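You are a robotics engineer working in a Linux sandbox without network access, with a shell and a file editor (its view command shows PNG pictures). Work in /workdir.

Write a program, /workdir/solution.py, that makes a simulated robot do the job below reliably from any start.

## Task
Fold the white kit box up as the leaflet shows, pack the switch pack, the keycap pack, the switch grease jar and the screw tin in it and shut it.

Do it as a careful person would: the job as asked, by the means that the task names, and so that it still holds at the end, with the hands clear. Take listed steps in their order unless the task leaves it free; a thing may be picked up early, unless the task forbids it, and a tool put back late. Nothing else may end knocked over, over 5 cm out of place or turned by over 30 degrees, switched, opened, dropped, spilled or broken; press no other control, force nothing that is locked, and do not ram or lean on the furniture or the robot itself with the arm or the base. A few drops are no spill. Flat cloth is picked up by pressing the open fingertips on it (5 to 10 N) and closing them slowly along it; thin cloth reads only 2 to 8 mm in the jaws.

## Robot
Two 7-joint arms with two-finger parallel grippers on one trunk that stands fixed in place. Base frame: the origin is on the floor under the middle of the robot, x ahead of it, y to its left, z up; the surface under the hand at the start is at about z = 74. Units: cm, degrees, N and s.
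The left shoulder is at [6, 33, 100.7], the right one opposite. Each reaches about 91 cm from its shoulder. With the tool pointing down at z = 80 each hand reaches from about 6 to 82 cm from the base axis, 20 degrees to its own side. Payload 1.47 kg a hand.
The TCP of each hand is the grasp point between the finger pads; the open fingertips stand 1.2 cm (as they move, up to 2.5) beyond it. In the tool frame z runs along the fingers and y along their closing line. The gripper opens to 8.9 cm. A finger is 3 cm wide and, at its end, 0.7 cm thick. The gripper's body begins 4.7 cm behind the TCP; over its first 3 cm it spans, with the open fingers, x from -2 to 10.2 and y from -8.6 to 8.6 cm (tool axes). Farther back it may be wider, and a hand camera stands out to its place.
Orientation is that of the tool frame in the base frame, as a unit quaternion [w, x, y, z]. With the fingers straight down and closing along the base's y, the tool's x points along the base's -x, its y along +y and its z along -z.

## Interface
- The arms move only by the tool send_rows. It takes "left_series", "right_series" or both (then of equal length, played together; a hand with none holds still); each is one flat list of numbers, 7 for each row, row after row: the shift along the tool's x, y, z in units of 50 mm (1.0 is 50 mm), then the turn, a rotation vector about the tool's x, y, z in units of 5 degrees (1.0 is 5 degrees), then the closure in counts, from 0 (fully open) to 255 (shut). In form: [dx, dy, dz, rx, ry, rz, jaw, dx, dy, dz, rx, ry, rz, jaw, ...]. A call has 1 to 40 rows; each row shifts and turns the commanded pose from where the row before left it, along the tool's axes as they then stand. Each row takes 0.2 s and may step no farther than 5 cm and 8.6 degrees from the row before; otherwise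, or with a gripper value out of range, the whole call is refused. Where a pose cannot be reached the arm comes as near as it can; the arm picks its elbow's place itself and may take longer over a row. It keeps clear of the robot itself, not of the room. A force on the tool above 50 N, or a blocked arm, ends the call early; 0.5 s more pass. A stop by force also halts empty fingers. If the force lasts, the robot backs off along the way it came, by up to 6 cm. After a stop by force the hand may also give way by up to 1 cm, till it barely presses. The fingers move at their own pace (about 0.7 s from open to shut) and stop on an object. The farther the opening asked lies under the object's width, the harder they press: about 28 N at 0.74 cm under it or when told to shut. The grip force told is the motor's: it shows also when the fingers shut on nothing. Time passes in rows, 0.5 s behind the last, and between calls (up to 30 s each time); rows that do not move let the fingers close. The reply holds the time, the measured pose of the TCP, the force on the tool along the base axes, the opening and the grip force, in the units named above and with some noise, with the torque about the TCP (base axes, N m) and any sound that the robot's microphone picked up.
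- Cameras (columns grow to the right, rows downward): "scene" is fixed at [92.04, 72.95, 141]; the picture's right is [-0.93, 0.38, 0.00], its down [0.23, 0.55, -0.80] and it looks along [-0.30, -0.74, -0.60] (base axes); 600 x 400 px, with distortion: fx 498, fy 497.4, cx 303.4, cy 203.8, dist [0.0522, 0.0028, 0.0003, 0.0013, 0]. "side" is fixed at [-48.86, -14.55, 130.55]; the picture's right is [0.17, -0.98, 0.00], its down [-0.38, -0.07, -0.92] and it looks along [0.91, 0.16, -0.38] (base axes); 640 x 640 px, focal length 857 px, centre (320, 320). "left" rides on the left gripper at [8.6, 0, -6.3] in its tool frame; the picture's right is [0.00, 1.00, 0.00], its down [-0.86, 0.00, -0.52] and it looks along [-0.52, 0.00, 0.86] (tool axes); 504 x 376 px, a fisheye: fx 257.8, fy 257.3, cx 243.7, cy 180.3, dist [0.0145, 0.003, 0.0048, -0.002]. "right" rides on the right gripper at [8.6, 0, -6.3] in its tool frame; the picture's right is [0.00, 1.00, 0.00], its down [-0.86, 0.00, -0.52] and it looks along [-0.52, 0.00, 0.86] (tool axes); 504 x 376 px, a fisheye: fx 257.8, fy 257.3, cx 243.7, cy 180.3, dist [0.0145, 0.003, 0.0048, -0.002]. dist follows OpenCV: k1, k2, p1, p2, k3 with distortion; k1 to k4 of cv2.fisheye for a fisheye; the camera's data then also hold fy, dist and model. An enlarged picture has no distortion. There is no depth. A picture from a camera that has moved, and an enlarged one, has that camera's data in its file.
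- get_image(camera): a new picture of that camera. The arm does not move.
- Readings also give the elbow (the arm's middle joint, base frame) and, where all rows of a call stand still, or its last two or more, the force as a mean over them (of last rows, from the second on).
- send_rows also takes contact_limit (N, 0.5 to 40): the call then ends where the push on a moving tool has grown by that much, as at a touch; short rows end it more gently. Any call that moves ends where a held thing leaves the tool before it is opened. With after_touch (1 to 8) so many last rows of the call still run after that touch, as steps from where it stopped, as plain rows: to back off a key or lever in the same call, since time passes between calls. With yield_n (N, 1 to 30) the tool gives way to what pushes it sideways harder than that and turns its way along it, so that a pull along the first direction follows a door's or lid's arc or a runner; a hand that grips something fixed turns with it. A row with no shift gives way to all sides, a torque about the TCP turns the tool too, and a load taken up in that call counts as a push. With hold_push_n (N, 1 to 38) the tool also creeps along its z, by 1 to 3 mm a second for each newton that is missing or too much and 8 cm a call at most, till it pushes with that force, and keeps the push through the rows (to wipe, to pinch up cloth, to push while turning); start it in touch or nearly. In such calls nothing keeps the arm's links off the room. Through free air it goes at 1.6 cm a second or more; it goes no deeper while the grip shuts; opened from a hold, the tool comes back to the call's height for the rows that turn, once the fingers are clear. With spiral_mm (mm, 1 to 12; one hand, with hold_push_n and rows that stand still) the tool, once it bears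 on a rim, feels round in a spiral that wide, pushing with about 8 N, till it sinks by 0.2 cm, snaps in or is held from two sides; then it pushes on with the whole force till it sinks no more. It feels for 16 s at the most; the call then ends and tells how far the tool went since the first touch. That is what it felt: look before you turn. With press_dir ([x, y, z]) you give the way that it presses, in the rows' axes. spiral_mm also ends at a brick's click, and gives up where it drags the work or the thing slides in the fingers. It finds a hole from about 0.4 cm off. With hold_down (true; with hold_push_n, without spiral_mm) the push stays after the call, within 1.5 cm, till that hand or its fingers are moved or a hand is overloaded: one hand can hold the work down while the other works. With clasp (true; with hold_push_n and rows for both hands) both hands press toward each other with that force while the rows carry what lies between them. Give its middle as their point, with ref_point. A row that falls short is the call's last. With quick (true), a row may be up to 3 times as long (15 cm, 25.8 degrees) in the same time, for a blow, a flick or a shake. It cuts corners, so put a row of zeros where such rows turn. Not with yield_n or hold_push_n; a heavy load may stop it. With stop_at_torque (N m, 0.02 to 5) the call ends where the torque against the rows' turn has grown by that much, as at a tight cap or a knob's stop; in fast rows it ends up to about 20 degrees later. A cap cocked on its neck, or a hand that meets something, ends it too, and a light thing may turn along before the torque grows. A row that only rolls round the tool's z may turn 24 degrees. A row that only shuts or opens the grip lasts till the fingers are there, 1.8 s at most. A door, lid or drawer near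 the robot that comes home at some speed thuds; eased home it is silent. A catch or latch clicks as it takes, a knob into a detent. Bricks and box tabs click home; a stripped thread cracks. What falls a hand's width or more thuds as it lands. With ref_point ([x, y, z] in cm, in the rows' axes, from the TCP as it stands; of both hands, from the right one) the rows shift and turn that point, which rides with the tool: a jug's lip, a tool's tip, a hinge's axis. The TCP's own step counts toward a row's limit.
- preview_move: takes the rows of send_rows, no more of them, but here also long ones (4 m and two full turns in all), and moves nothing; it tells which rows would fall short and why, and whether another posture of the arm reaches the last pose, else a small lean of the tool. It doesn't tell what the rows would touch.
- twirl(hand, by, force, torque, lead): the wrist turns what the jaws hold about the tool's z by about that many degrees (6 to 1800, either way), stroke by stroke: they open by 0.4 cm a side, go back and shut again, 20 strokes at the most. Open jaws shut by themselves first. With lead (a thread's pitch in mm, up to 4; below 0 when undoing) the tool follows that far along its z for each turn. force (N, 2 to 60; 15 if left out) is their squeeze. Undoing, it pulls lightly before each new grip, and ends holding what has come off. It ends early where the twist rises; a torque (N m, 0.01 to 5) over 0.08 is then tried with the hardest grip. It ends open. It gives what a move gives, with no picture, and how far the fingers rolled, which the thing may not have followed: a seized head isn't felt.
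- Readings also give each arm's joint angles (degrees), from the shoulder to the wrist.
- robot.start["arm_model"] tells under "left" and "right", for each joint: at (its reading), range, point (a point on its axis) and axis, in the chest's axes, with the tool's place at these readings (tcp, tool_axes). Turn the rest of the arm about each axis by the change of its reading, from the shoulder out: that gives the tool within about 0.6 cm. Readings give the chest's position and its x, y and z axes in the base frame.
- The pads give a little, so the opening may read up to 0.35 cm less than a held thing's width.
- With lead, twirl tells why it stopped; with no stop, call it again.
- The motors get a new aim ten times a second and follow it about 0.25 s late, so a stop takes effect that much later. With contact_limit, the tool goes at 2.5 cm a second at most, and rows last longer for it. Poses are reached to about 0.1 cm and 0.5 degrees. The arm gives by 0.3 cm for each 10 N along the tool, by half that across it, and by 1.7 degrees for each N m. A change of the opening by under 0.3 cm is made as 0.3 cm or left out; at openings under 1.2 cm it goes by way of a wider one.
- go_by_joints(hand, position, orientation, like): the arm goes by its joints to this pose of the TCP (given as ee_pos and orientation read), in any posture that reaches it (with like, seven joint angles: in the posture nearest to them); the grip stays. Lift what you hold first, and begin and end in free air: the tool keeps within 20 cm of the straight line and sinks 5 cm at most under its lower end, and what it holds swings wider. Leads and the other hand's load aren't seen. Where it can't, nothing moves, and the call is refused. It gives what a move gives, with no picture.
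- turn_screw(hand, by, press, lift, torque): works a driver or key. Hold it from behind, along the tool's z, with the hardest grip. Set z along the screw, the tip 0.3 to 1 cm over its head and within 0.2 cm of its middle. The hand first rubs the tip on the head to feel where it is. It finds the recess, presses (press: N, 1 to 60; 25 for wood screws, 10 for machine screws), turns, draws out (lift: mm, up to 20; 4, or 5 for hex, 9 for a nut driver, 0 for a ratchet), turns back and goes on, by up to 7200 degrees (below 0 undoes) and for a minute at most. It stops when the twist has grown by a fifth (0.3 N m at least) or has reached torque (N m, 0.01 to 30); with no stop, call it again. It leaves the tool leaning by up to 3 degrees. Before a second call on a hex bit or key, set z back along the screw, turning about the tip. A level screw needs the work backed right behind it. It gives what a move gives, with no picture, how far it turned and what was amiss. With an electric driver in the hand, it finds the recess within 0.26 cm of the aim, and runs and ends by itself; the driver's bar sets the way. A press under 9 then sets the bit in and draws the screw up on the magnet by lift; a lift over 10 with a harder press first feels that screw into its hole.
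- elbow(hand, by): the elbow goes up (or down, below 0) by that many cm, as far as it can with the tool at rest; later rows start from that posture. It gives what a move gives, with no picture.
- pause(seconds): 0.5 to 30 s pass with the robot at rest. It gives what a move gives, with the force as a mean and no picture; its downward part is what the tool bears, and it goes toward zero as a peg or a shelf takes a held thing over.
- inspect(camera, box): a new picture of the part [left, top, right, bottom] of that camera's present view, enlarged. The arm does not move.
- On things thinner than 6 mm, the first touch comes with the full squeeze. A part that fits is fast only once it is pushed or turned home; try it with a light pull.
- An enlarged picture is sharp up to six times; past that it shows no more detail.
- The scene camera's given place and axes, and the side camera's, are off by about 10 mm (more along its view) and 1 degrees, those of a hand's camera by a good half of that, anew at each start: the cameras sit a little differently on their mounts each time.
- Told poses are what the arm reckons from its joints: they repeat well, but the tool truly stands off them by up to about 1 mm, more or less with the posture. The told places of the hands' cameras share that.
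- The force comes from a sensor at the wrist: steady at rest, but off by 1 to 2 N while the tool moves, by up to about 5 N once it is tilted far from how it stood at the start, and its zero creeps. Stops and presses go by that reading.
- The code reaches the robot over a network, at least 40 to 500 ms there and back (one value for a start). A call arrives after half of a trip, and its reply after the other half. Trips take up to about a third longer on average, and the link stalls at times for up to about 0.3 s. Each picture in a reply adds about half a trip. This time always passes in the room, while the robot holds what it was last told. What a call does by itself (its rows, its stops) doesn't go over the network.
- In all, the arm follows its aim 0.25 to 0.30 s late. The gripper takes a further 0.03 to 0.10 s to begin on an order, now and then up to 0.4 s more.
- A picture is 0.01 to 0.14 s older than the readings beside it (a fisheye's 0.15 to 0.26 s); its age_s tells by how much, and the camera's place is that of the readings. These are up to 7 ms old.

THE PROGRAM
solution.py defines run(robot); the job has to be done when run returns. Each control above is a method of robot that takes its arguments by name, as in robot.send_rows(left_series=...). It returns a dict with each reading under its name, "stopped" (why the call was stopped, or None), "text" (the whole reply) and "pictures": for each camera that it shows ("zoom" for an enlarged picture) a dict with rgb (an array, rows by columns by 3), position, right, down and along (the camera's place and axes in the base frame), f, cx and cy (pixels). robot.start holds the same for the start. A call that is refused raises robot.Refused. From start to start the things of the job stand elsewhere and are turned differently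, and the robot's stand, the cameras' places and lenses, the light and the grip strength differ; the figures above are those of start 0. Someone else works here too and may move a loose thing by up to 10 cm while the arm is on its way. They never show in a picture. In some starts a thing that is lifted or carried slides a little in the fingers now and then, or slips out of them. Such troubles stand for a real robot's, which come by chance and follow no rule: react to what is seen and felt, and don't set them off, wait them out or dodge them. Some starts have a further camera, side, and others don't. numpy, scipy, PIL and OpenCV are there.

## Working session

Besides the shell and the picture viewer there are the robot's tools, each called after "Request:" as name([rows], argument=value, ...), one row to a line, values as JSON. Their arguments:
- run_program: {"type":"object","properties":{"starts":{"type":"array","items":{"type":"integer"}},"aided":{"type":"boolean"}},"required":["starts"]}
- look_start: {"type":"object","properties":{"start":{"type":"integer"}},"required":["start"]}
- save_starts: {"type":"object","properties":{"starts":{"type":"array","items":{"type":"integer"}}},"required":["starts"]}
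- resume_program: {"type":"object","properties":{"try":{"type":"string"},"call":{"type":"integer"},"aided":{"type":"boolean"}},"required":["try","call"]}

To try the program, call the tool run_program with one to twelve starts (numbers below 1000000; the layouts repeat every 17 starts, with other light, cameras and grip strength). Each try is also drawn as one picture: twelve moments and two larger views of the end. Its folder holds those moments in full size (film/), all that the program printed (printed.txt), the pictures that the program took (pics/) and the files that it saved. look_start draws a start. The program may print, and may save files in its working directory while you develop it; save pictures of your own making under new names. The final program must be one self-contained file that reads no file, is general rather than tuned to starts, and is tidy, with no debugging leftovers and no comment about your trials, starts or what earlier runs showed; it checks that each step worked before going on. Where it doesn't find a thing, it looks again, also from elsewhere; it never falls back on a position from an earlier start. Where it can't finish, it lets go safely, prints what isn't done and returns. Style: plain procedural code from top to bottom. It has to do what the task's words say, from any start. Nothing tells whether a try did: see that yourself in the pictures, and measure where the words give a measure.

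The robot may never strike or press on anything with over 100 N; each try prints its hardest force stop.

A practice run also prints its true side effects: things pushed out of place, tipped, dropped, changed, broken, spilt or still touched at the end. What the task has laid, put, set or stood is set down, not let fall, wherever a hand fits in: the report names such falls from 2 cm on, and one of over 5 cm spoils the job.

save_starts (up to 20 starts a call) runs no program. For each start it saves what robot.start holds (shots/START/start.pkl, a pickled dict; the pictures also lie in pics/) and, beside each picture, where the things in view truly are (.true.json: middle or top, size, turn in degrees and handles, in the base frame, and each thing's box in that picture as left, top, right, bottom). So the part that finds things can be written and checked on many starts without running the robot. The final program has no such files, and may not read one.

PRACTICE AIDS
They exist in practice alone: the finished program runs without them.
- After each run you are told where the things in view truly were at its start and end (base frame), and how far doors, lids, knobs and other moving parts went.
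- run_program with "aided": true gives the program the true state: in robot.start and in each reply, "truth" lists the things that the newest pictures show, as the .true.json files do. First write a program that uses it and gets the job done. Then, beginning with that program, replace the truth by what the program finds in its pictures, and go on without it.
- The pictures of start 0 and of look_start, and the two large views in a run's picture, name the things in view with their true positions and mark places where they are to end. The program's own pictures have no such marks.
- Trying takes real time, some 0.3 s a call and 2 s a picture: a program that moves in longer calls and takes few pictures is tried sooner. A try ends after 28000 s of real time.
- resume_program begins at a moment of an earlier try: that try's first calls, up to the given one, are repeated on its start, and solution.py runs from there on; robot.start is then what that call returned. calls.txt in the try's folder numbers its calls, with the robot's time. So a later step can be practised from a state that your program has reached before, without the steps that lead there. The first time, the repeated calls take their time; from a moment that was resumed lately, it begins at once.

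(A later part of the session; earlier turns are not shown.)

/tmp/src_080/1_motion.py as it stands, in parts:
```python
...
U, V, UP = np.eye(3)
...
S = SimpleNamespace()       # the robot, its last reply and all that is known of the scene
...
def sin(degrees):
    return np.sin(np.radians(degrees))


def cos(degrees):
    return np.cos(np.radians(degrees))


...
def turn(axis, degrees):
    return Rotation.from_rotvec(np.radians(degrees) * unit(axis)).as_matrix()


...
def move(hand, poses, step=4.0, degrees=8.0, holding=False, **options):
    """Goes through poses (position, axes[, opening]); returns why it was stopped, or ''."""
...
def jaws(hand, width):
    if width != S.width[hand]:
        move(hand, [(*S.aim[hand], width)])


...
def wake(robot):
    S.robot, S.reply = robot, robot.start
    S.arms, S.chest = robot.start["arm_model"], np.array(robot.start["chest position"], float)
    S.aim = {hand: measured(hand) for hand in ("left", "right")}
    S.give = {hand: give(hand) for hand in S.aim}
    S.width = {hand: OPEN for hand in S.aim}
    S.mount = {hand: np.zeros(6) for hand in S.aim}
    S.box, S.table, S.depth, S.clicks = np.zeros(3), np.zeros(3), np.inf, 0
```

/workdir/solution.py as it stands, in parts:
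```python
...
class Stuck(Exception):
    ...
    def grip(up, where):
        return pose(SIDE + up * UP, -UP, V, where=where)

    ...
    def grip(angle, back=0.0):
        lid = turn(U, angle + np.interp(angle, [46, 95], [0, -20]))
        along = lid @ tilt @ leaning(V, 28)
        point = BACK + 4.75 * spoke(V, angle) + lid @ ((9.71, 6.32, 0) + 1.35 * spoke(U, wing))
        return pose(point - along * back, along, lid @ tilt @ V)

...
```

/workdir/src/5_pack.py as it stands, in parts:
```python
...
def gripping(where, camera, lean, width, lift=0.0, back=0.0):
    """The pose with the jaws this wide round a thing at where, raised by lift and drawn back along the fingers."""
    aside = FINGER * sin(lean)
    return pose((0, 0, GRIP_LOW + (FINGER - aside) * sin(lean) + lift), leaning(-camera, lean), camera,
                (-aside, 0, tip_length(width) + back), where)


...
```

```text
truly, at the start (base frame, cm): white kit box middle [50.3, -27.3, 74.1], turned -149.0 degrees; switch pack middle [65.8, -13.8, 74.9], turned 46.0 degrees; white kit box inside top [50.3, -27.5, 74.3], turned -149.0 degrees; keycap pack middle [80.5, -1.3, 74.8], turned -22.0 degrees; switch grease jar middle [61.8, -1.2, 75.0], turned 152.0 degrees; screw tin middle [68.3, -5.1, 74.8], turned 82.0 degrees; white kit box right side middle [39.5, -33.8, 74.1], turned to 0.0 degrees (shut 90.0, open 0.0); white kit box front wall middle [45.8, -20.0, 74.1], turned to -0.0 degrees (shut 90.0, open 0.0); white kit box right back ear middle [43.9, -41.1, 74.1], turned to 0.0 degrees (shut 90.0, open 0.0); white kit box right front ear middle [35.0, -26.3, 74.1], turned to -0.0 degrees (shut 90.0, open 0.0); white kit box back wall middle [54.7, -34.7, 74.1], turned to -0.0 degrees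 (shut 90.0, open 0.0); white kit box wall top middle [44.4, -17.6, 74.1], turned to -0.0 degrees (shut 90.0, open 0.0); white kit box inner wall middle [43.0, -15.3, 74.1], turned to -0.0 degrees (shut 90.0, open 0.0); white kit box right lid wing middle [49.2, -47.7, 74.1], turned to 0.0 degrees (shut 90.0, open 0.0); white kit box lid middle [58.9, -41.6, 74.1], turned to -0.0 degrees (shut 90.0, open 0.0); white kit box left side middle [61.0, -20.8, 74.1], turned to 0.0 degrees (shut 90.0, open 0.0)
truly, at the end (base frame, cm): white kit box middle [40.5, -19.2, 74.1], turned -139.0 degrees; switch pack middle [44.8, -15.9, 75.2], turned 131.0 degrees; white kit box inside top [40.7, -19.3, 74.3], turned -139.0 degrees; keycap pack middle [41.5, -19.4, 75.1], turned 131.0 degrees; switch grease jar middle [35.4, -21.0, 75.3], turned 142.0 degrees; screw tin middle [38.1, -24.5, 75.1], turned 74.0 degrees; white kit box lid middle [41.0, -19.7, 78.9], turned to 92.7 degrees (shut 90.0, open 0.0); white kit box wall top middle [36.7, -14.7, 79.0], turned to 81.8 degrees (shut 90.0, open 0.0); white kit box lid flap middle [37.3, -15.4, 77.0], turned to 86.9 degrees (shut 90.0, open 0.0); white kit box inner wall middle [37.0, -15.0, 76.7], turned to 97.3 degrees (shut 90.0, open 0.0); white kit box front wall middle [36.5, -14.5, 76.6], turned to 89.5 degrees (shut 90.0, open 0.0); white kit box back wall middle [44.6, -23.9, 76.6], turned to 87.3 degrees (shut 90.0, open 0.0); white kit box right lid wing middle [33.4, -25.9, 77.2], turned to 87.7 degrees (shut 90.0, open 0.0); white kit box left lid wing middle [48.2, -13.1, 77.2], turned to 88.3 degrees (shut 90.0, open 0.0); white kit box right front ear middle [31.2, -19.5, 76.6], turned to 89.6 degrees (shut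 90.0, open 0.0); white kit box left front ear middle [42.2, -10.0, 76.6], turned to 89.6 degrees (shut 90.0, open 0.0)
truly, parts that move: white kit box right side turns from 90 (shut) to 0 (open) degrees: 0 at the start, 0 to 138 on the way, 89.5 at the end; white kit box front wall turns from 90 (shut) to 0 (open) degrees: -0 at the start, -0.1 to 92.9 on the way, 89.5 at the end; white kit box right back ear turns from 90 (shut) to 0 (open) degrees: 0 at the start, -7.2 to 172 on the way, 90.6 at the end; white kit box right front ear turns from 90 (shut) to 0 (open) degrees: -0 at the start, -7.3 to 130 on the way, 89.6 at the end; white kit box back wall turns from 90 (shut) to 0 (open) degrees: -0 at the start, -0.4 to 87.3 on the way, 87.3 at the end; white kit box wall top turns from 90 (shut) to 0 (open) degrees: -0 at the start, -0.5 to 98 on the way, 81.8 at the end; white kit box inner wall turns from 90 (shut) to 0 (open) degrees: -0 at the start, -0.2 to 109 on the way, 97.3 at the end; white kit box right lid wing turns from 90 (shut) to 0 (open) degrees: 0 at the start, 0 to 141.4 on the way, 87.7 at the end
The right side does not stand as it should yet.
The box is folded, packed and shut.

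start 81014: the program ran to its end; ended at 1079 s after 604 calls; force stops 0; side effects: none; picture: runs/084_start81014/film.png
truly, at the start (base frame, cm): white kit box middle [53.4, -11.2, 74.1], turned -141.0 degrees; switch pack middle [73.4, 1.1, 74.9], turned -156.0 degrees; white kit box inside top [53.5, -11.4, 74.3], turned -141.0 degrees; keycap pack middle [87.6, 13.3, 74.8], turned -11.0 degrees; switch grease jar middle [70.0, 16.4, 75.0], turned -173.0 degrees; screw tin middle [77.6, 17.8, 74.8], turned 48.0 degrees; white kit box right side middle [43.7, -19.2, 74.1], turned to 0.0 degrees (shut 90.0, open 0.0); white kit box right front ear middle [38.2, -12.4, 74.1], turned to -0.0 degrees (shut 90.0, open 0.0); white kit box right back ear middle [49.1, -25.8, 74.1], turned to 0.0 degrees (shut 90.0, open 0.0); white kit box front wall middle [48.0, -4.6, 74.1], turned to -0.0 degrees (shut 90.0, open 0.0); white kit box wall top middle [46.3, -2.5, 74.1], turned to -0.0 degrees (shut 90.0, open 0.0); white kit box back wall middle [58.8, -17.9, 74.1], turned to -0.0 degrees (shut 90.0, open 0.0); white kit box inner wall middle [44.6, -0.4, 74.1], turned to -0.0 degrees (shut 90.0, open 0.0); white kit box right lid wing middle [55.2, -31.6, 74.1], turned to 0.0 degrees (shut 90.0, open 0.0); white kit box lid middle [63.9, -24.1, 74.1], turned to -0.0 degrees (shut 90.0, open 0.0); white kit box left side middle [63.2, -3.3, 74.1], turned to 0.0 degrees (shut 90.0, open 0.0)
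truly, at the end (base frame, cm): white kit box middle [44.5, -10.3, 74.1], turned -129.0 degrees; switch pack middle [48.1, -6.4, 75.2], turned -39.0 degrees; white kit box inside top [44.6, -10.4, 74.3], turned -129.0 degrees; keycap pack middle [45.7, -10.4, 75.1], turned 140.0 degrees; switch grease jar middle [40.0, -12.9, 75.3], turned 167.0 degrees; screw tin middle [43.1, -15.9, 75.1], turned 45.0 degrees; white kit box lid middle [45.0, -10.7, 78.8], turned to 93.6 degrees (shut 90.0, open 0.0); white kit box wall top middle [39.9, -6.6, 79.0], turned to 80.9 degrees (shut 90.0, open 0.0); white kit box lid flap middle [40.6, -7.1, 76.8], turned to 86.1 degrees (shut 90.0, open 0.0); white kit box inner wall middle [40.2, -6.8, 76.7], turned to 98.1 degrees (shut 90.0, open 0.0); white kit box back wall middle [49.3, -14.3, 76.6], turned to 87.4 degrees (shut 90.0, open 0.0); white kit box front wall middle [39.7, -6.4, 76.6], turned to 89.5 degrees (shut 90.0, open 0.0); white kit box right lid wing middle [38.7, -18.2, 77.1], turned to 87.8 degrees (shut 90.0, open 0.0); white kit box left lid wing middle [51.0, -3.1, 77.1], turned to 88.9 degrees (shut 90.0, open 0.0); white kit box right front ear middle [35.4, -12.2, 76.6], turned to 89.6 degrees (shut 90.0, open 0.0); white kit box left front ear middle [44.5, -1.0, 76.6], turned to 89.6 degrees (shut 90.0, open 0.0)
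truly, parts that move: white kit box right side turns from 90 (shut) to 0 (open) degrees: 0 at the start, 0 to 139.7 on the way, 89.5 at the end; white kit box right front ear turns from 90 (shut) to 0 (open) degrees: -0 at the start, -10.7 to 129.2 on the way, 89.6 at the end; white kit box right back ear turns from 90 (shut) to 0 (open) degrees: 0 at the start, -10.7 to 170.6 on the way, 89.5 at the end; white kit box front wall turns from 90 (shut) to 0 (open) degrees: -0 at the start, -0.1 to 90.2 on the way, 89.5 at the end; white kit box wall top turns from 90 (shut) to 0 (open) degrees: -0 at the start, -0.8 to 98 on the way, 80.9 at the end; white kit box back wall turns from 90 (shut) to 0 (open) degrees: -0 at the start, -0.3 to 87.4 on the way, 87.4 at the end; white kit box inner wall turns from 90 (shut) to 0 (open) degrees: -0 at the start, -0.5 to 108.2 on the way, 98.1 at the end; white kit box right lid wing turns from 90 (shut) to 0 (open) degrees: 0 at the start, 0 to 145.5 on the way, 87.8 at the end
The left wing does not stand as it should yet.
The box is folded, packed and shut.

start 81015: the program ran to its end; ended at 1114 s after 621 calls; force stops 0; side effects: none; picture: runs/084_start81015/film.png
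truly, at the start (base frame, cm): white kit box middle [51.4, -8.5, 74.1], turned -124.0 degrees; switch pack middle [84.7, 17.5, 74.9], turned 153.0 degrees; white kit box inside top [51.6, -8.6, 74.3], turned -124.0 degrees; keycap pack middle [70.6, 19.6, 74.8], turned -62.0 degrees; switch grease jar middle [69.2, 8.7, 75.0], turned -55.0 degrees; screw tin middle [73.4, 1.8, 74.8], turned 36.0 degrees; white kit box left front ear middle [51.1, 6.8, 74.1], turned to -0.0 degrees (shut 90.0, open 0.0); white kit box inner wall middle [39.7, -0.8, 74.1], turned to -0.0 degrees (shut 90.0, open 0.0); white kit box left side middle [58.4, 1.9, 74.1], turned to 0.0 degrees (shut 90.0, open 0.0); white kit box right side middle [44.5, -19.0, 74.1], turned to 0.0 degrees (shut 90.0, open 0.0); white kit box wall top middle [42.0, -2.3, 74.1], turned to -0.0 degrees (shut 90.0, open 0.0); white kit box right front ear middle [37.2, -14.1, 74.1], turned to -0.0 degrees (shut 90.0, open 0.0); white kit box front wall middle [44.3, -3.8, 74.1], turned to -0.0 degrees (shut 90.0, open 0.0); white kit box right back ear middle [51.6, -23.7, 74.1], turned to 0.0 degrees (shut 90.0, open 0.0); white kit box back wall middle [58.6, -13.3, 74.1], turned to -0.0 degrees (shut 90.0, open 0.0); white kit box right lid wing middle [59.2, -27.4, 74.1], turned to 0.0 degrees (shut 90.0, open 0.0)
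truly, at the end (base frame, cm): white kit box middle [44.7, -10.3, 74.1], turned -130.0 degrees; switch pack middle [48.5, -6.1, 75.2], turned 141.0 degrees; white kit box inside top [44.9, -10.4, 74.3], turned -130.0 degrees; keycap pack middle [45.9, -10.2, 75.1], turned -40.0 degrees; switch grease jar middle [40.1, -12.7, 75.3], turned -64.0 degrees; screw tin middle [43.2, -15.7, 75.1], turned 43.0 degrees; white kit box lid middle [45.3, -10.7, 78.9], turned to 93.2 degrees (shut 90.0, open 0.0); white kit box wall top middle [40.2, -6.5, 79.0], turned to 81.4 degrees (shut 90.0, open 0.0); white kit box lid flap middle [40.9, -7.1, 76.9], turned to 86.5 degrees (shut 90.0, open 0.0); white kit box inner wall middle [40.5, -6.8, 76.7], turned to 97.6 degrees (shut 90.0, open 0.0); white kit box front wall middle [40.0, -6.3, 76.6], turned to 89.5 degrees (shut 90.0, open 0.0); white kit box back wall middle [49.5, -14.3, 76.6], turned to 87.4 degrees (shut 90.0, open 0.0); white kit box left lid wing middle [51.3, -3.1, 77.1], turned to 88.9 degrees (shut 90.0, open 0.0); white kit box right lid wing middle [38.8, -18.1, 77.1], turned to 87.7 degrees (shut 90.0, open 0.0); white kit box left front ear middle [44.9, -1.0, 76.6], turned to 89.6 degrees (shut 90.0, open 0.0); white kit box right front ear middle [35.6, -12.1, 76.6], turned to 89.6 degrees (shut 90.0, open 0.0)
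truly, parts that move: white kit box left front ear turns from 90 (shut) to 0 (open) degrees: -0 at the start, -7.7 to 132.4 on the way, 89.6 at the end; white kit box inner wall turns from 90 (shut) to 0 (open) degrees: -0 at the start, -0.4 to 109.1 on the way, 97.6 at the end; white kit box left side turns from 90 (shut) to 0 (open) degrees: 0 at the start, 0 to 138.2 on the way, 89.5 at the end; white kit box right side turns from 90 (shut) to 0 (open) degrees: 0 at the start, 0 to 139.3 on the way, 89.5 at the end; white kit box wall top turns from 90 (shut) to 0 (open) degrees: -0 at the start, -0.6 to 98.1 on the way, 81.4 at the end; white kit box right front ear turns from 90 (shut) to 0 (open) degrees: -0 at the start, -9.9 to 130 on the way, 89.6 at the end; white kit box front wall turns from 90 (shut) to 0 (open) degrees: -0 at the start, -0 to 92.9 on the way, 89.5 at the end; white kit box right back ear turns from 90 (shut) to 0 (open) degrees: 0 at the start, -9.8 to 169.1 on the way, 88.7 at the end
The left wing does not stand as it should yet.
The flap does not stand as it should yet.
The box is folded, packed and shut.

start 81016: the program ran to its end; ended at 1010 s after 533 calls; force stops 0; side effects: none; picture: runs/084_start81016/film.png
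truly, at the start (base frame, cm): white kit box middle [52.7, -7.2, 74.1], turned -139.0 degrees; switch pack middle [65.8, 9.1, 74.9], turned -143.0 degrees; white kit box inside top [52.8, -7.3, 74.3], turned -139.0 degrees; keycap pack middle [67.2, 19.9, 74.8], turned -39.0 degrees; switch grease jar middle [60.6, 12.9, 75.0], turned -80.0 degrees; screw tin middle [54.8, 16.1, 74.8], turned -49.0 degrees; white kit box right side middle [43.2, -15.4, 74.1], turned to 0.0 degrees (shut 90.0, open 0.0); white kit box right front ear middle [37.5, -8.8, 74.1], turned to -0.0 degrees (shut 90.0, open 0.0); white kit box right back ear middle [48.8, -21.9, 74.1], turned to 0.0 degrees (shut 90.0, open 0.0); white kit box front wall middle [47.1, -0.7, 74.1], turned to -0.0 degrees (shut 90.0, open 0.0); white kit box back wall middle [58.3, -13.7, 74.1], turned to -0.0 degrees (shut 90.0, open 0.0); white kit box wall top middle [45.3, 1.4, 74.1], turned to -0.0 degrees (shut 90.0, open 0.0); white kit box left front ear middle [56.5, 7.6, 74.1], turned to -0.0 degrees (shut 90.0, open 0.0); white kit box inner wall middle [43.6, 3.4, 74.1], turned to -0.0 degrees (shut 90.0, open 0.0); white kit box right lid wing middle [55.1, -27.5, 74.1], turned to 0.0 degrees (shut 90.0, open 0.0); white kit box lid middle [63.6, -19.8, 74.1], turned to -0.0 degrees (shut 90.0, open 0.0)
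truly, at the end (base frame, cm): white kit box middle [37.2, -5.1, 74.1], turned -126.0 degrees; switch pack middle [40.5, -0.9, 75.2], turned 145.0 degrees; white kit box inside top [37.3, -5.2, 74.3], turned -126.0 degrees; keycap pack middle [38.3, -5.1, 75.1], turned -36.0 degrees; switch grease jar middle [32.8, -8.2, 75.3], turned -86.0 degrees; screw tin middle [35.8, -10.7, 75.1], turned -54.0 degrees; white kit box lid middle [37.8, -5.6, 78.9], turned to 93.1 degrees (shut 90.0, open 0.0); white kit box wall top middle [32.4, -1.7, 79.0], turned to 82.1 degrees (shut 90.0, open 0.0); white kit box lid flap middle [33.1, -2.2, 76.9], turned to 86.6 degrees (shut 90.0, open 0.0); white kit box inner wall middle [32.7, -2.0, 76.7], turned to 97.0 degrees (shut 90.0, open 0.0); white kit box front wall middle [32.2, -1.5, 76.6], turned to 89.4 degrees (shut 90.0, open 0.0); white kit box back wall middle [42.3, -8.8, 76.6], turned to 87.4 degrees (shut 90.0, open 0.0); white kit box right lid wing middle [31.9, -13.3, 77.1], turned to 87.8 degrees (shut 90.0, open 0.0); white kit box left lid wing middle [43.2, 2.5, 77.1], turned to 88.3 degrees (shut 90.0, open 0.0); white kit box right front ear middle [28.2, -7.6, 76.6], turned to 89.6 degrees (shut 90.0, open 0.0); white kit box left front ear middle [36.7, 4.2, 76.6], turned to 89.6 degrees (shut 90.0, open 0.0)
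truly, parts that move: white kit box right side turns from 90 (shut) to 0 (open) degrees: 0 at the start, 0 to 139.2 on the way, 89.6 at the end; white kit box right front ear turns from 90 (shut) to 0 (open) degrees: -0 at the start, -9.8 to 130.4 on the way, 89.6 at the end; white kit box right back ear turns from 90 (shut) to 0 (open) degrees: 0 at the start, -9.8 to 171.6 on the way, 90.5 at the end; white kit box front wall turns from 90 (shut) to 0 (open) degrees: -0 at the start, -0 to 90 on the way, 89.4 at the end; white kit box back wall turns from 90 (shut) to 0 (open) degrees: -0 at the start, -0.4 to 87.4 on the way, 87.4 at the end; white kit box wall top turns from 90 (shut) to 0 (open) degrees: -0 at the start, -0.8 to 97.9 on the way, 82.1 at the end; white kit box left front ear turns from 90 (shut) to 0 (open) degrees: -0 at the start, -8.9 to 129.2 on the way, 89.6 at the end; white kit box inner wall turns from 90 (shut) to 0 (open) degrees: -0 at the start, -1.1 to 108.2 on the way, 97 at the end
The box is folded, packed and shut.
```

View /workdir/runs/084_start81001/film.png

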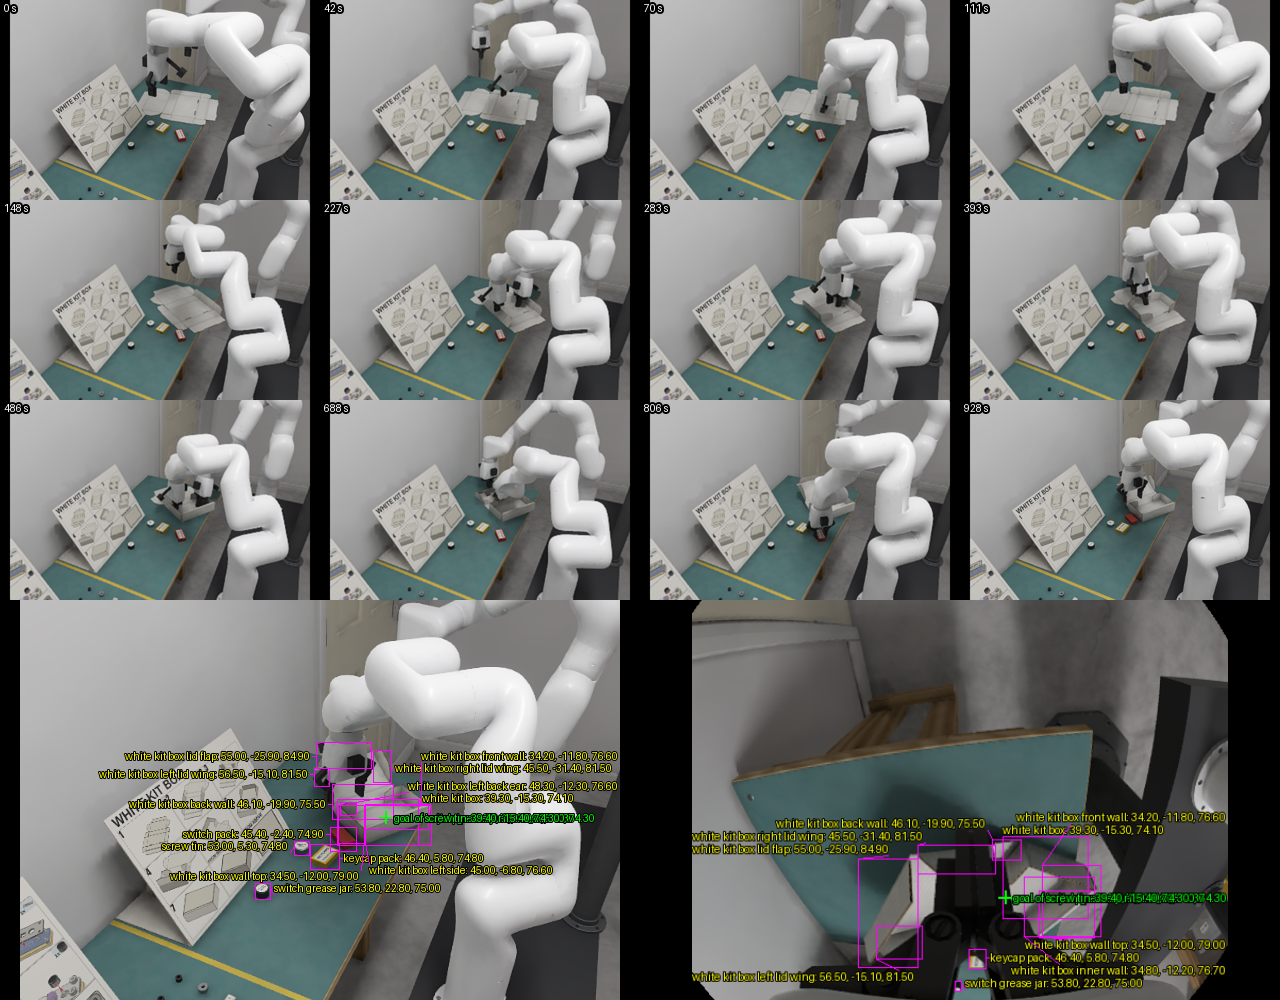

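```bash
cd /workdir; cat src/5_*.py; tail -50 runs/084_start81001/calls.txt | cut -c1-220; ls runs/084_start81001/pics | tail -30
```

```text
# ---------------------------------------------------------------------------------- packing

def red(rgb):
    return rgb[..., 0] > 1.4 * rgb[..., 1] + 8


def yellow(rgb):
    return (np.minimum(rgb[..., 0], rgb[..., 1]) > 1.35 * rgb[..., 2] + 12) & ~red(rgb)


def white(rgb):
    return (rgb.min(axis=-1) > 100) & ~(green(rgb) | red(rgb) | yellow(rgb))


def thing(size, colour, seen, spot, camera, lengthwise=False):
    """A thing to pack: its length, width and height, the colour that it is known by and the size of that patch,
    its spot in the box, the way the hand's camera points there and whether the jaws span its length."""
    return SimpleNamespace(**locals(), round=size[0] == size[1])


THINGS = {"switch pack": thing((6.6, 3.6, 1.9), red, (6.5, 3.5), (-5.4, 0.2), V),
          "keycap pack": thing((6.2, 4.2, 1.6), yellow, (6.2, 4.2), (-0.7, 0.9), -U, True),
          "switch grease jar": thing((3.2, 3.2, 2.0), white, (2.75, 2.75), (5, -1.9), V),
          "screw tin": thing((3.8, 3.8, 1.7), white, (3.7, 3.7), (5.2, 2.3), V)}
GRIP_LOW = 0.5              # the fingertips grip a thing this far over its foot
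CARRY = WALL + 1.2          # a thing's foot is carried at this height
FINGER_ROOM = np.array([(-u, v, 0) for u in (11.5, 13, 14.5, 16) for v in range(-11, 12)]
                       + [(-17.5, 0, 0), (-15, 17.7, 0), (-16.3, 17.7, 0)])     # where fingers work on the box's left


def on_table(points, margin):
    u, v, _ = np.moveaxis(local(points, S.table), -1, 0)
    return (u < -margin) & (v > margin) & (v < S.depth - margin)


def spot_thing(picture, name):
    """Where a picture shows a thing, as (x, y, yaw of its length); None if it doesn't."""
    item, position = THINGS[name], eye(picture)[0]
    cells = grid(position, 34, 0.1)
    mask = np.uint8(item.colour(colours(picture, cells + UP * item.size[2])))
    found = []
    for contour in cv2.findContours(cv2.morphologyEx(mask, cv2.MORPH_CLOSE, np.ones((3, 3))),
                                    cv2.RETR_LIST, cv2.CHAIN_APPROX_SIMPLE)[0]:
        shape = np.float32(0.1 * cv2.convexHull(contour)[:, 0] + cells[0, 0, :2] - position[:2])
        area = cv2.contourArea(shape)
        if area > 4 and not item.round:
            # A pack's sides show too: its footprint is what the patch covers at its top's height and on the table.
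            foot = shape * np.float32(1 + item.size[2] / (position[2] - TABLE_Z - item.size[2]))
            area, shape = cv2.intersectConvexConvex(shape, foot)
        if area > 4:
            middle, sides, yaw = cv2.minAreaRect(shape)
            misfit = np.abs(np.sort(sides)[::-1] - item.seen).sum()
            circle = np.pi * cv2.minEnclosingCircle(contour)[1] ** 2
            full = cv2.contourArea(contour) > 0.76 * circle if item.round else area > 0.86 * np.prod(sides)
            if misfit < 0.9 and full:
                found.append((misfit, *(position[:2] + middle), yaw + 90 * (sides[1] > sides[0])))
    found = [place for _, *place in sorted(found) if on_table(place, 0)]
    return np.array(found[0]) if found else None


def find_thing(name):
    """Scans the table beside the box for a thing; returns its place and the picture that shows it, or None."""
    for v, camera in ((15, V), (7, -U), (15, V - U), (15, V + U)):
        for u in (-45, -60, -30):
            picture = look("left", np.array([u, v, 17]), camera, S.table)
            place = spot_thing(picture, name)
            if place is not None:
                return place, picture
    return None


def covers(name, place, points, margin):
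    """Which of these points lie over or under a thing at a place."""
    return (abs(local(points, place)[..., :2]) < np.array(THINGS[name].size[:2]) / 2 + margin).all(axis=-1)


def in_the_way(picture):
    """The things to pack that a picture shows lying where the fingers have to work."""
    places = {name: spot_thing(picture, name) for name in THINGS}
    return [name for name, place in places.items()
            if place is not None and covers(name, place, placed(FINGER_ROOM, S.box), 0.6).any()]


def clutter(pictures, around, name=None):
    """A square of points round a place, and how far each is from anything on the table and from anything big.

    The named thing, which stands at that place, doesn't count.
    """
    cells = grid(around, 40, 0.25)
    rgb = np.array([colours(picture, cells) for picture in pictures])
    taken = ~green(rgb).any(axis=0) & on_table(cells, 1)
    for part in np.linspace(0, 1, 4) if name else ():
        position = eye(pictures[-1])[0]
        rise = part * THINGS[name].size[2] / (position[2] - TABLE_Z)
        taken &= ~covers(name, around, cells + rise * (position - cells), 0.4)
    low = cv2.morphologyEx(np.uint8(taken), cv2.MORPH_OPEN, np.ones((5, 5)))
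    tall = cv2.morphologyEx(np.uint8(taken & (rgb[..., 0] > 55).any(axis=0)), cv2.MORPH_OPEN, np.ones((25, 25)))
    return cells, *(0.25 * cv2.distanceTransform(1 - mask, cv2.DIST_L2, 5) for mask in (low, tall))


def gripping(where, camera, lean, width, lift=0.0, back=0.0):
    """The pose with the jaws this wide round a thing at where, raised by lift and drawn back along the fingers."""
    aside = FINGER * sin(lean)
    return pose((0, 0, GRIP_LOW + (FINGER - aside) * sin(lean) + lift), leaning(-camera, lean), camera,
                (-aside, 0, tip_length(width) + back), where)


def choose_grip(name, place, pictures, tries):
    """How a thing is best gripped: the camera's direction in its frame, the hand's lean, its width in the jaws,
    and whether it can go straight into the box like that, which counts for more with each try."""
    item = THINGS[name]
    cells, low, tall = clutter(pictures, place, name)
    ahead = unit((placed((0, 0, 0), place) - shoulder("left")) * (1, 1, 0)) @ turn(UP, place[2])
    now = S.aim["left"][1][:, 1] @ turn(UP, place[2])

    def least(gaps, xs, ys, camera):
        spots = [x * camera + y * np.cross(UP, camera) for x in xs for y in ys]
        columns, rows, _ = np.rint((placed(spots, place) - cells[0, 0]) * 4).astype(int).T
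        return gaps[rows, columns].min()

    found = []
    for angle in range(0, 360, 10):
        camera = turn(UP, angle) @ U
        skew = 0 if item.round else abs((angle + 45) % 90 - 45)
        lengthwise = abs(sin(angle)) > 0.7
        width = item.size[0 if lengthwise else 1]
        leans = [lean for lean in (0, *range(10, 56, 5)) if reaches("left", gripping(place, camera, lean, width))
                 and reaches("left", gripping(place, camera, lean, width, CARRY))]
        if leans and skew <= (10 if lengthwise else 20) and camera @ ahead > cos(155):
            direct = leans[0] == 0 and skew == 0 and (item.round or lengthwise == item.lengthwise)
            finger, alike = width / 2 + 1.5, np.cross(camera, UP) @ now
            cost = ((4 + 2 * tries) * (not direct) + skew / 5 + leans[0] / 10 - camera @ ahead
                    - alike - (len(pictures) > 1 and alike > cos(6))
                    + 8 * max(0, 0.9 - least(low, (-1.3, 0, 1.3), (-finger, finger), camera))
                    + 3 * max(0, 2 - least(tall, (-4, 0, 4), (-5, 5), camera))
                    + 3 * max(0, 2 - least(tall, (7, 10), (0,), camera)) * (leans[0] < 20))
            found.append((cost, angle, leans[0], width + 3 * sin(skew), direct))
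    if not found:
        raise Stuck(f"the {name} is out of reach")
    _, angle, lean, width, direct = min(found)
    return SimpleNamespace(camera=turn(UP, angle) @ U, lean=lean, width=width, direct=direct)


def take(name, tries):
    """Picks a thing up; returns its grip and the pictures of its surroundings, or None if it was missed."""
    found = find_thing(name)
    if not found:
        raise Stuck(f"the {name} was not found")
    place, overview = found
    pictures = [overview]
    for _ in range(4):
        grip = choose_grip(name, place, pictures, tries)
        wide = min(OPEN, grip.width + 2)
        over = gripping(place, grip.camera, grip.lean, wide, back=9)
        if len(pictures) > 1 and distance(S.aim["left"], over) < 4:
            break
        jaws("left", wide)
        travel("left", over, 16)
        pictures = [overview, photograph("left")]
        closer = spot_thing(pictures[1], name)
        if closer is None:
            if not tries:
                return None
            grip.direct = False     # known from afar only, it is first taken to a spot where it shows better
            break
        place = closer
    else:
        return None
    move("left", [(*gripping(place, grip.camera, grip.lean, wide, back=back), wide) for back in (9, 4.5, 4.5)])
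    if not move("left", [gripping(place, grip.camera, grip.lean, wide)], step=0.4, contact_limit=4):
        jaws("left", 0)
        if grip.width - 1.8 < opening("left") < grip.width + 0.8:
            grip.width = opening("left")
            if not shift("left", CARRY * UP, step=1.5, holding=True):
                return grip, pictures
        jaws("left", wide)
    move("left", [over])
    return None


def carry(goal):
    """Takes what the left hand holds across to a pose; tells whether it is still in the jaws."""
    if move("left", route("left", S.aim["left"], goal), holding=True) == "out of reach":
        raise Stuck("a thing could not be carried to its place")
    return opening("left") > 1


def set_down(grip, where, camera, floor):
    """Lowers what the left hand holds till it stands at where, and lets it go; tells whether it did."""
    if not carry(gripping(where, camera, grip.lean, grip.width, CARRY)):
        return False
    goal = gripping(where, camera, grip.lean, grip.width, floor)
    touch("left", CARRY - floor, holding=True)
    if opening("left") < 1 or measured("left")[0][2] > goal[0][2] + 2:
        shift("left", 2 * UP)
        return False
    jaws("left", grip.width + 1)
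    shift("left", 11 * UP, step=2)
    return True


def free_spot(pictures):
    """A clear place on the table that the left hand reaches upright, and the way from its shoulder to it."""
    cells, low, tall = clutter(pictures, S.aim["left"][0])
    ways = (cells - shoulder("left"))[..., :2]
    beside = cKDTree(placed(FINGER_ROOM, S.box)).query(cells, distance_upper_bound=5)[0]
    cost = (np.maximum(0, 9 - low) + np.maximum(0, 13 - tall) + np.maximum(0, 5 - beside) + 100 * ~on_table(cells, 6)
            + 10 * np.maximum(0, 5.5 - low) + 2 * np.maximum(0, abs(np.linalg.norm(ways, axis=2) - 55) - 12)
            + 0.02 * np.linalg.norm(cells - S.aim["left"][0], axis=2))
    best = np.unravel_index(cost.argmin(), cost.shape)
    return np.r_[cells[best][:2], np.degrees(np.arctan2(*ways[best][::-1]))]


def clear_way():
    """Moves any of the things to pack that lies in the fingers' way to a free spot."""
    for tries in range(4):
        names = in_the_way(look("left", np.array([-12, 2, 17]), -U))
        if not names:
            break
        taken = take(names[0], tries)
        if taken:
            set_down(taken[0], free_spot(taken[1]), U, 0)
        jaws("left", 0)


def stow(name, grip):
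    """Sets the thing in the jaws down at its spot in the box; returns False if it slips out on the way."""
    def at(u, v):
        return np.r_[placed((u, v, 0), S.box)[:2], S.box[2]]

    item = THINGS[name]
    for tries in range(3):
        if opening("left") < 1 or not carry(gripping(at(-15, -2), item.camera, 0, grip.width, CARRY)):
            return False
        if tries or not in_place("right"):
            find_box()
            travel("left", gripping(at(*item.spot), item.camera, 0, grip.width, CARRY), holding=True)
        if set_down(grip, at(*item.spot), item.camera, CARD):
            return True
    raise Stuck(f"the {name} did not go down into the box")


def contents():
    """Finds the box and returns the pattern of light and dark inside it, in cells of a square millimetre."""
    picture = find_box()
    u, v = np.meshgrid(np.arange(-9, 9, 0.1), np.arange(-4.8, 5, 0.1))
    shade = np.log(10 + colours(picture, placed(np.dstack([u, v, np.full(u.shape, 2)]), S.box)).min(axis=2))
    return cv2.GaussianBlur(shade, (0, 0), 1.5) - cv2.GaussianBlur(shade, (0, 0), 8)


def gained(before, after):
    """Whether the box's contents show something new, beyond what a shift of a few millimetres explains."""
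    near = np.ones((7, 7))
    return np.sum((after > cv2.dilate(before, near) + 0.1) | (after < cv2.erode(before, near) - 0.1)) > 600


def pack(name, before):
    """Puts a thing into the box, by way of a free spot on the table if it can't be gripped right where it lies.

    A thing that slips out is looked for on the table first. Returns the box's new contents.
    """
    for tries in range(9):
        grip, pictures = take(name, tries) or (None, None)
        if grip and not grip.direct:
            set_down(grip, free_spot(pictures), U, 0)
        elif grip and (stow(name, grip) or not find_thing(name)):
            after = contents()
            if gained(before, after):
                return after
    raise Stuck(f"the {name} could not be packed")


def pack_things():
    S.lookout["left"] = (np.array([0, -2, 17]), V)
    inside = contents()
    for name in THINGS:
        inside = pack(name, inside)
448 860.6 s send_rows
449 860.7 s get_image
450 864.1 s send_rows
451 865.0 s send_rows
452 865.9 s send_rows
453 866.1 s get_image
454 867.8 s send_rows
455 869.3 s send_rows
456 870.4 s send_rows
457 873.4 s send_rows
458 874.3 s send_rows
459 874.5 s get_image
460 877.8 s send_rows
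461 878.7 s send_rows
462 878.9 s get_image
463 880.7 s send_rows
464 882.2 s send_rows
465 883.3 s send_rows
466 886.2 s send_rows
467 887.2 s send_rows
468 887.4 s get_image
469 890.7 s send_rows
470 891.6 s send_rows
471 891.8 s get_image
472 893.5 s send_rows
473 895.1 s send_rows
474 896.2 s send_rows
475 899.1 s send_rows
476 900.0 s send_rows
477 900.9 s send_rows
478 901.1 s get_image
479 904.5 s send_rows
480 905.4 s send_rows
481 905.6 s get_image
482 907.3 s send_rows
483 908.9 s send_rows
484 910.1 s send_rows
485 913.0 s send_rows
486 914.0 s send_rows
487 914.1 s get_image
488 917.5 s send_rows
489 918.4 s send_rows
490 919.4 s send_rows
491 919.5 s get_image
492 921.2 s send_rows
493 922.8 s send_rows
494 923.9 s send_rows
495 925.0 s send_rows
496 926.5 s send_rows
497 927.6 s send_rows
471_left.json
471_left.png
478_left.json
478_left.png
481_left.json
481_left.png
488_left.json
488_left.png
492_left.json
492_left.png
499_left.json
499_left.png
503_left.json
503_left.png
509_left.json
509_left.png
512_left.json
512_left.png
518_left.json
518_left.png
521_left.json
521_left.png
529_left.json
529_left.png
532_left.json
532_left.png
538_left.json
538_left.png
542_left.json
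542_left.png
```

```bash
cd /workdir; cat /tmp/a.py | head -20; python /tmp/a.py runs/084_start81001 12 0 /tmp/s.png 2>&1 | tail -3; sed -n '405,448p' runs/084_start81001/calls.txt | cut -c1-120 | paste - - - -; cat runs/084_start81001/pics/542_left.json; ls runs/084_start81001/pics | grep png | tail -24 | paste - - - - - -
```

```text
import cv2,numpy as np,glob,sys
run=sys.argv[1]; n=int(sys.argv[2]); m=int(sys.argv[3]) if len(sys.argv)>3 else 0
fs=sorted(glob.glob(f'/workdir/runs/{run}/pics/*.png'),key=lambda f:int(f.split('/')[-1].split('_')[0]))
fs=fs[-n:len(fs)-m]
ims=[]
for f in fs:
    im=cv2.resize(cv2.imread(f),(400,300)); cv2.putText(im,f.split('/')[-1],(5,20),0,.6,(0,0,255),2); ims.append(im)
ims+= [ims[0]*0]*(-len(ims)%4)
cv2.imwrite(sys.argv[4] if len(sys.argv)>4 else '/workdir/dev/m.png',np.vstack([np.hstack(ims[k:k+4]) for k in range(0,len(ims),4)]))
    ims+= [ims[0]*0]*(-len(ims)%4)
           ~~~^^^
IndexError: list index out of range
405 800.7 s send_rows	406 803.8 s send_rows	407 805.6 s send_rows	408 807.4 s send_rows
409 808.9 s send_rows	410 809.8 s send_rows	411 810.0 s get_image	412 811.4 s send_rows
413 814.5 s send_rows	414 815.6 s send_rows	415 815.7 s get_image	416 816.8 s send_rows
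417 817.0 s get_image	418 818.5 s send_rows	419 821.6 s send_rows	420 822.5 s send_rows
421 823.4 s send_rows	422 823.6 s get_image	423 825.3 s send_rows	424 826.9 s send_rows
425 828.1 s send_rows	426 831.1 s send_rows	427 832.1 s send_rows	428 833.0 s send_rows
429 833.2 s get_image	430 836.6 s send_rows	431 837.5 s send_rows	432 837.7 s get_image
433 839.4 s send_rows	434 841.0 s send_rows	435 842.1 s send_rows	436 845.0 s send_rows
437 845.9 s send_rows	438 846.8 s send_rows	439 847.0 s get_image	440 850.4 s send_rows
441 851.3 s send_rows	442 851.5 s get_image	443 853.2 s send_rows	444 854.7 s send_rows
445 855.8 s send_rows	446 858.7 s send_rows	447 859.7 s send_rows	448 860.6 s send_rows
{"position": [52.52, -7.24, 91.95], "right": [-0.5752, -0.818, 0.0013], "down": [-0.6988, 0.4922, 0.519], "along": [-0.4252, 0.2976, -0.8548], "f": 257.8, "cx": 243.7, "cy": 180.3, "fy": 257.3, "dist": [0.0145, 0.003, 0.0048, -0.002], "model": "fisheye", "age_s": 0.215}421_right.png	436_right.png	441_right.png	445_left.png	448_left.png	452_left.png
460_right.png	464_left.png	466_left.png	471_left.png	478_left.png	481_left.png
488_left.png	492_left.png	499_left.png	503_left.png	509_left.png	512_left.png
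518_left.png	521_left.png	529_left.png	532_left.png	538_left.png	542_left.png
```

```bash
cd /workdir; python /tmp/a.py 084_start81001 21 1 /tmp/s.png 2>&1 | tail -3; cat runs/084_start81001/pics/532_left.json; echo;  cat runs/084_start81001/pics/471_left.json
```

```text
{"position": [52.56, -7.22, 92.01], "right": [-0.5726, -0.8198, -0.0], "down": [-0.702, 0.4903, 0.5167], "along": [-0.4235, 0.2959, -0.8562], "f": 257.8, "cx": 243.7, "cy": 180.3, "fy": 257.3, "dist": [0.0145, 0.003, 0.0048, -0.002], "model": "fisheye", "age_s": 0.198}
{"position": [52.46, -7.25, 92.02], "right": [-0.5757, -0.8176, 0.0021], "down": [-0.7009, 0.4949, 0.5136], "along": [-0.421, 0.2942, -0.858], "f": 257.8, "cx": 243.7, "cy": 180.3, "fy": 257.3, "dist": [0.0145, 0.003, 0.0048, -0.002], "model": "fisheye", "age_s": 0.204}
```

View /tmp/s.png

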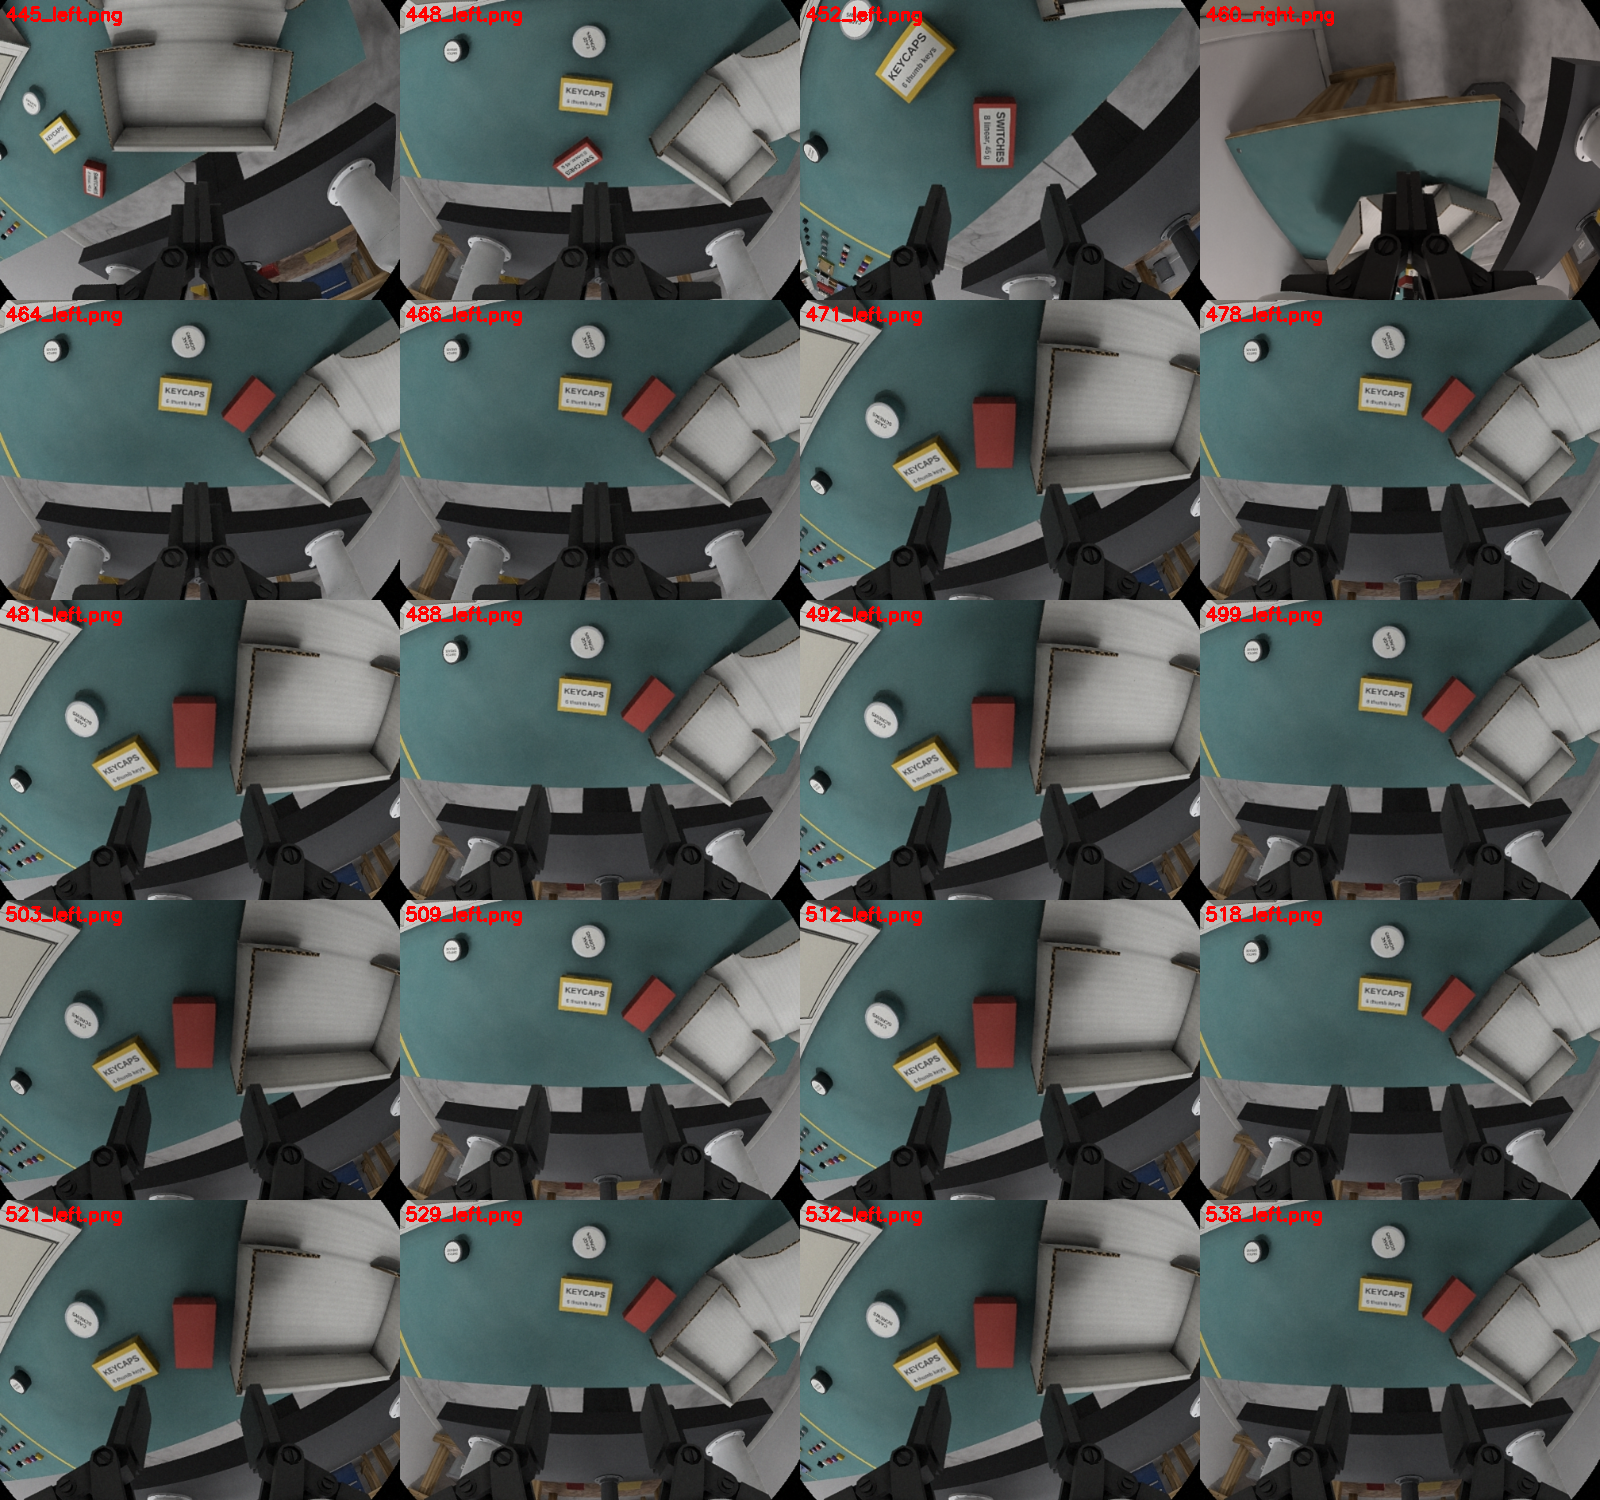

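```bash
cd /workdir; cp solution.py /tmp/solution_084.py; python3 - <<'P'
p='src/5_pack.py'
import glob
p=glob.glob('src/5_*.py')[0]; s=open(p).read()
def rep(a,b):
    global s
    assert s.count(a)==1,a
    s=s.replace(a,b)
rep('''    now = S.aim["left"][1][:, 1] @ turn(UP, place[2])
''','''    now = S.aim["left"][1][:, 1] @ turn(UP, place[2])
    barred = [line @ turn(UP, place[2]) for spot, line in S.barred if np.linalg.norm(spot - place[:2]) < 1.5]
''')
rep('''                    - alike - (len(pictures) > 1 and alike > cos(6))
''','''                    - alike - (len(pictures) > 1 and alike > cos(6))
                    + 25 * sum(abs(line @ camera) < sin(35) for line in barred)
''')
rep('''    if not move("left", [gripping(place, grip.camera, grip.lean, wide)], step=0.4, contact_limit=4):
        jaws("left", 0)
''','''    if move("left", [gripping(place, grip.camera, grip.lean, wide)], step=0.4, contact_limit=4):
        S.barred.append((place[:2], S.aim["left"][1][:, 1]))    # a finger met something: next try another line
    else:
        jaws("left", 0)
''')
open(p,'w').write(s)
p='src/1_motion.py'; s=open(p).read()
rep('''    S.box, S.table, S.depth, S.clicks = np.zeros(3), np.zeros(3), np.inf, 0
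''','''    S.box, S.table, S.depth, S.clicks, S.barred = np.zeros(3), np.zeros(3), np.inf, 0, []
''')
open(p,'w').write(s)
P
cat src/[0-9]_*.py > solution.py; python /tmp/chk.py; awk 'length>120' solution.py; grep -n "S.table\b.*=\|S.depth.*=" solution.py | head; sed -n '/^def eye/,/^def green/p' solution.py | head -90; ls shots | head -30 | paste -s
```

```text
undefined set()
unused {'half', '_', 'run', 'colour', 'moment', 'slack'}
307:    S.box, S.table, S.depth, S.clicks, S.barred = np.zeros(3), np.zeros(3), np.inf, 0, []
475:    S.table = np.r_[placed((u.max(), v.min(), 0), (0, 0, yaw))[:2], yaw]
476:    S.depth = v.max() - v.min()
495:        off = np.maximum(0, np.max([spots[..., 0], -spots[..., 1], spots[..., 1] - S.depth], axis=0))
def eye(picture):
    """Where a hand's camera truly stood, and its axes."""
    axes = np.column_stack([picture["right"], picture["down"], picture["along"]])
    mount = S.mount[picture["hand"]]
    return picture["position"] + axes @ mount[:3], axes @ Rotation.from_rotvec(mount[3:], degrees=True).as_matrix()


def colours(picture, points):
    """What a picture shows at an array of points in the base frame; black outside it."""
    position, axes = eye(picture)
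    x, y, z = np.moveaxis((points - position) @ axes, -1, 0)
    off_axis = np.hypot(x, y) + 1e-9
    angle = np.minimum(np.arctan2(off_axis, z), 1.4)
    scale = angle * np.polyval([*picture["dist"][::-1], 1], angle ** 2) / off_axis
    columns, rows = picture["cx"] + picture["f"] * x * scale, picture["cy"] + picture["fy"] * y * scale
    return cv2.remap(picture["rgb"], columns.astype("f4"), rows.astype("f4"), cv2.INTER_LINEAR)


def green(rgb):
0	1	10	11	12	13	14	15	16	17	18	19	2	20	21	22	23	24	25	26	27	28	29	3	30	31	32	33	36	4
```

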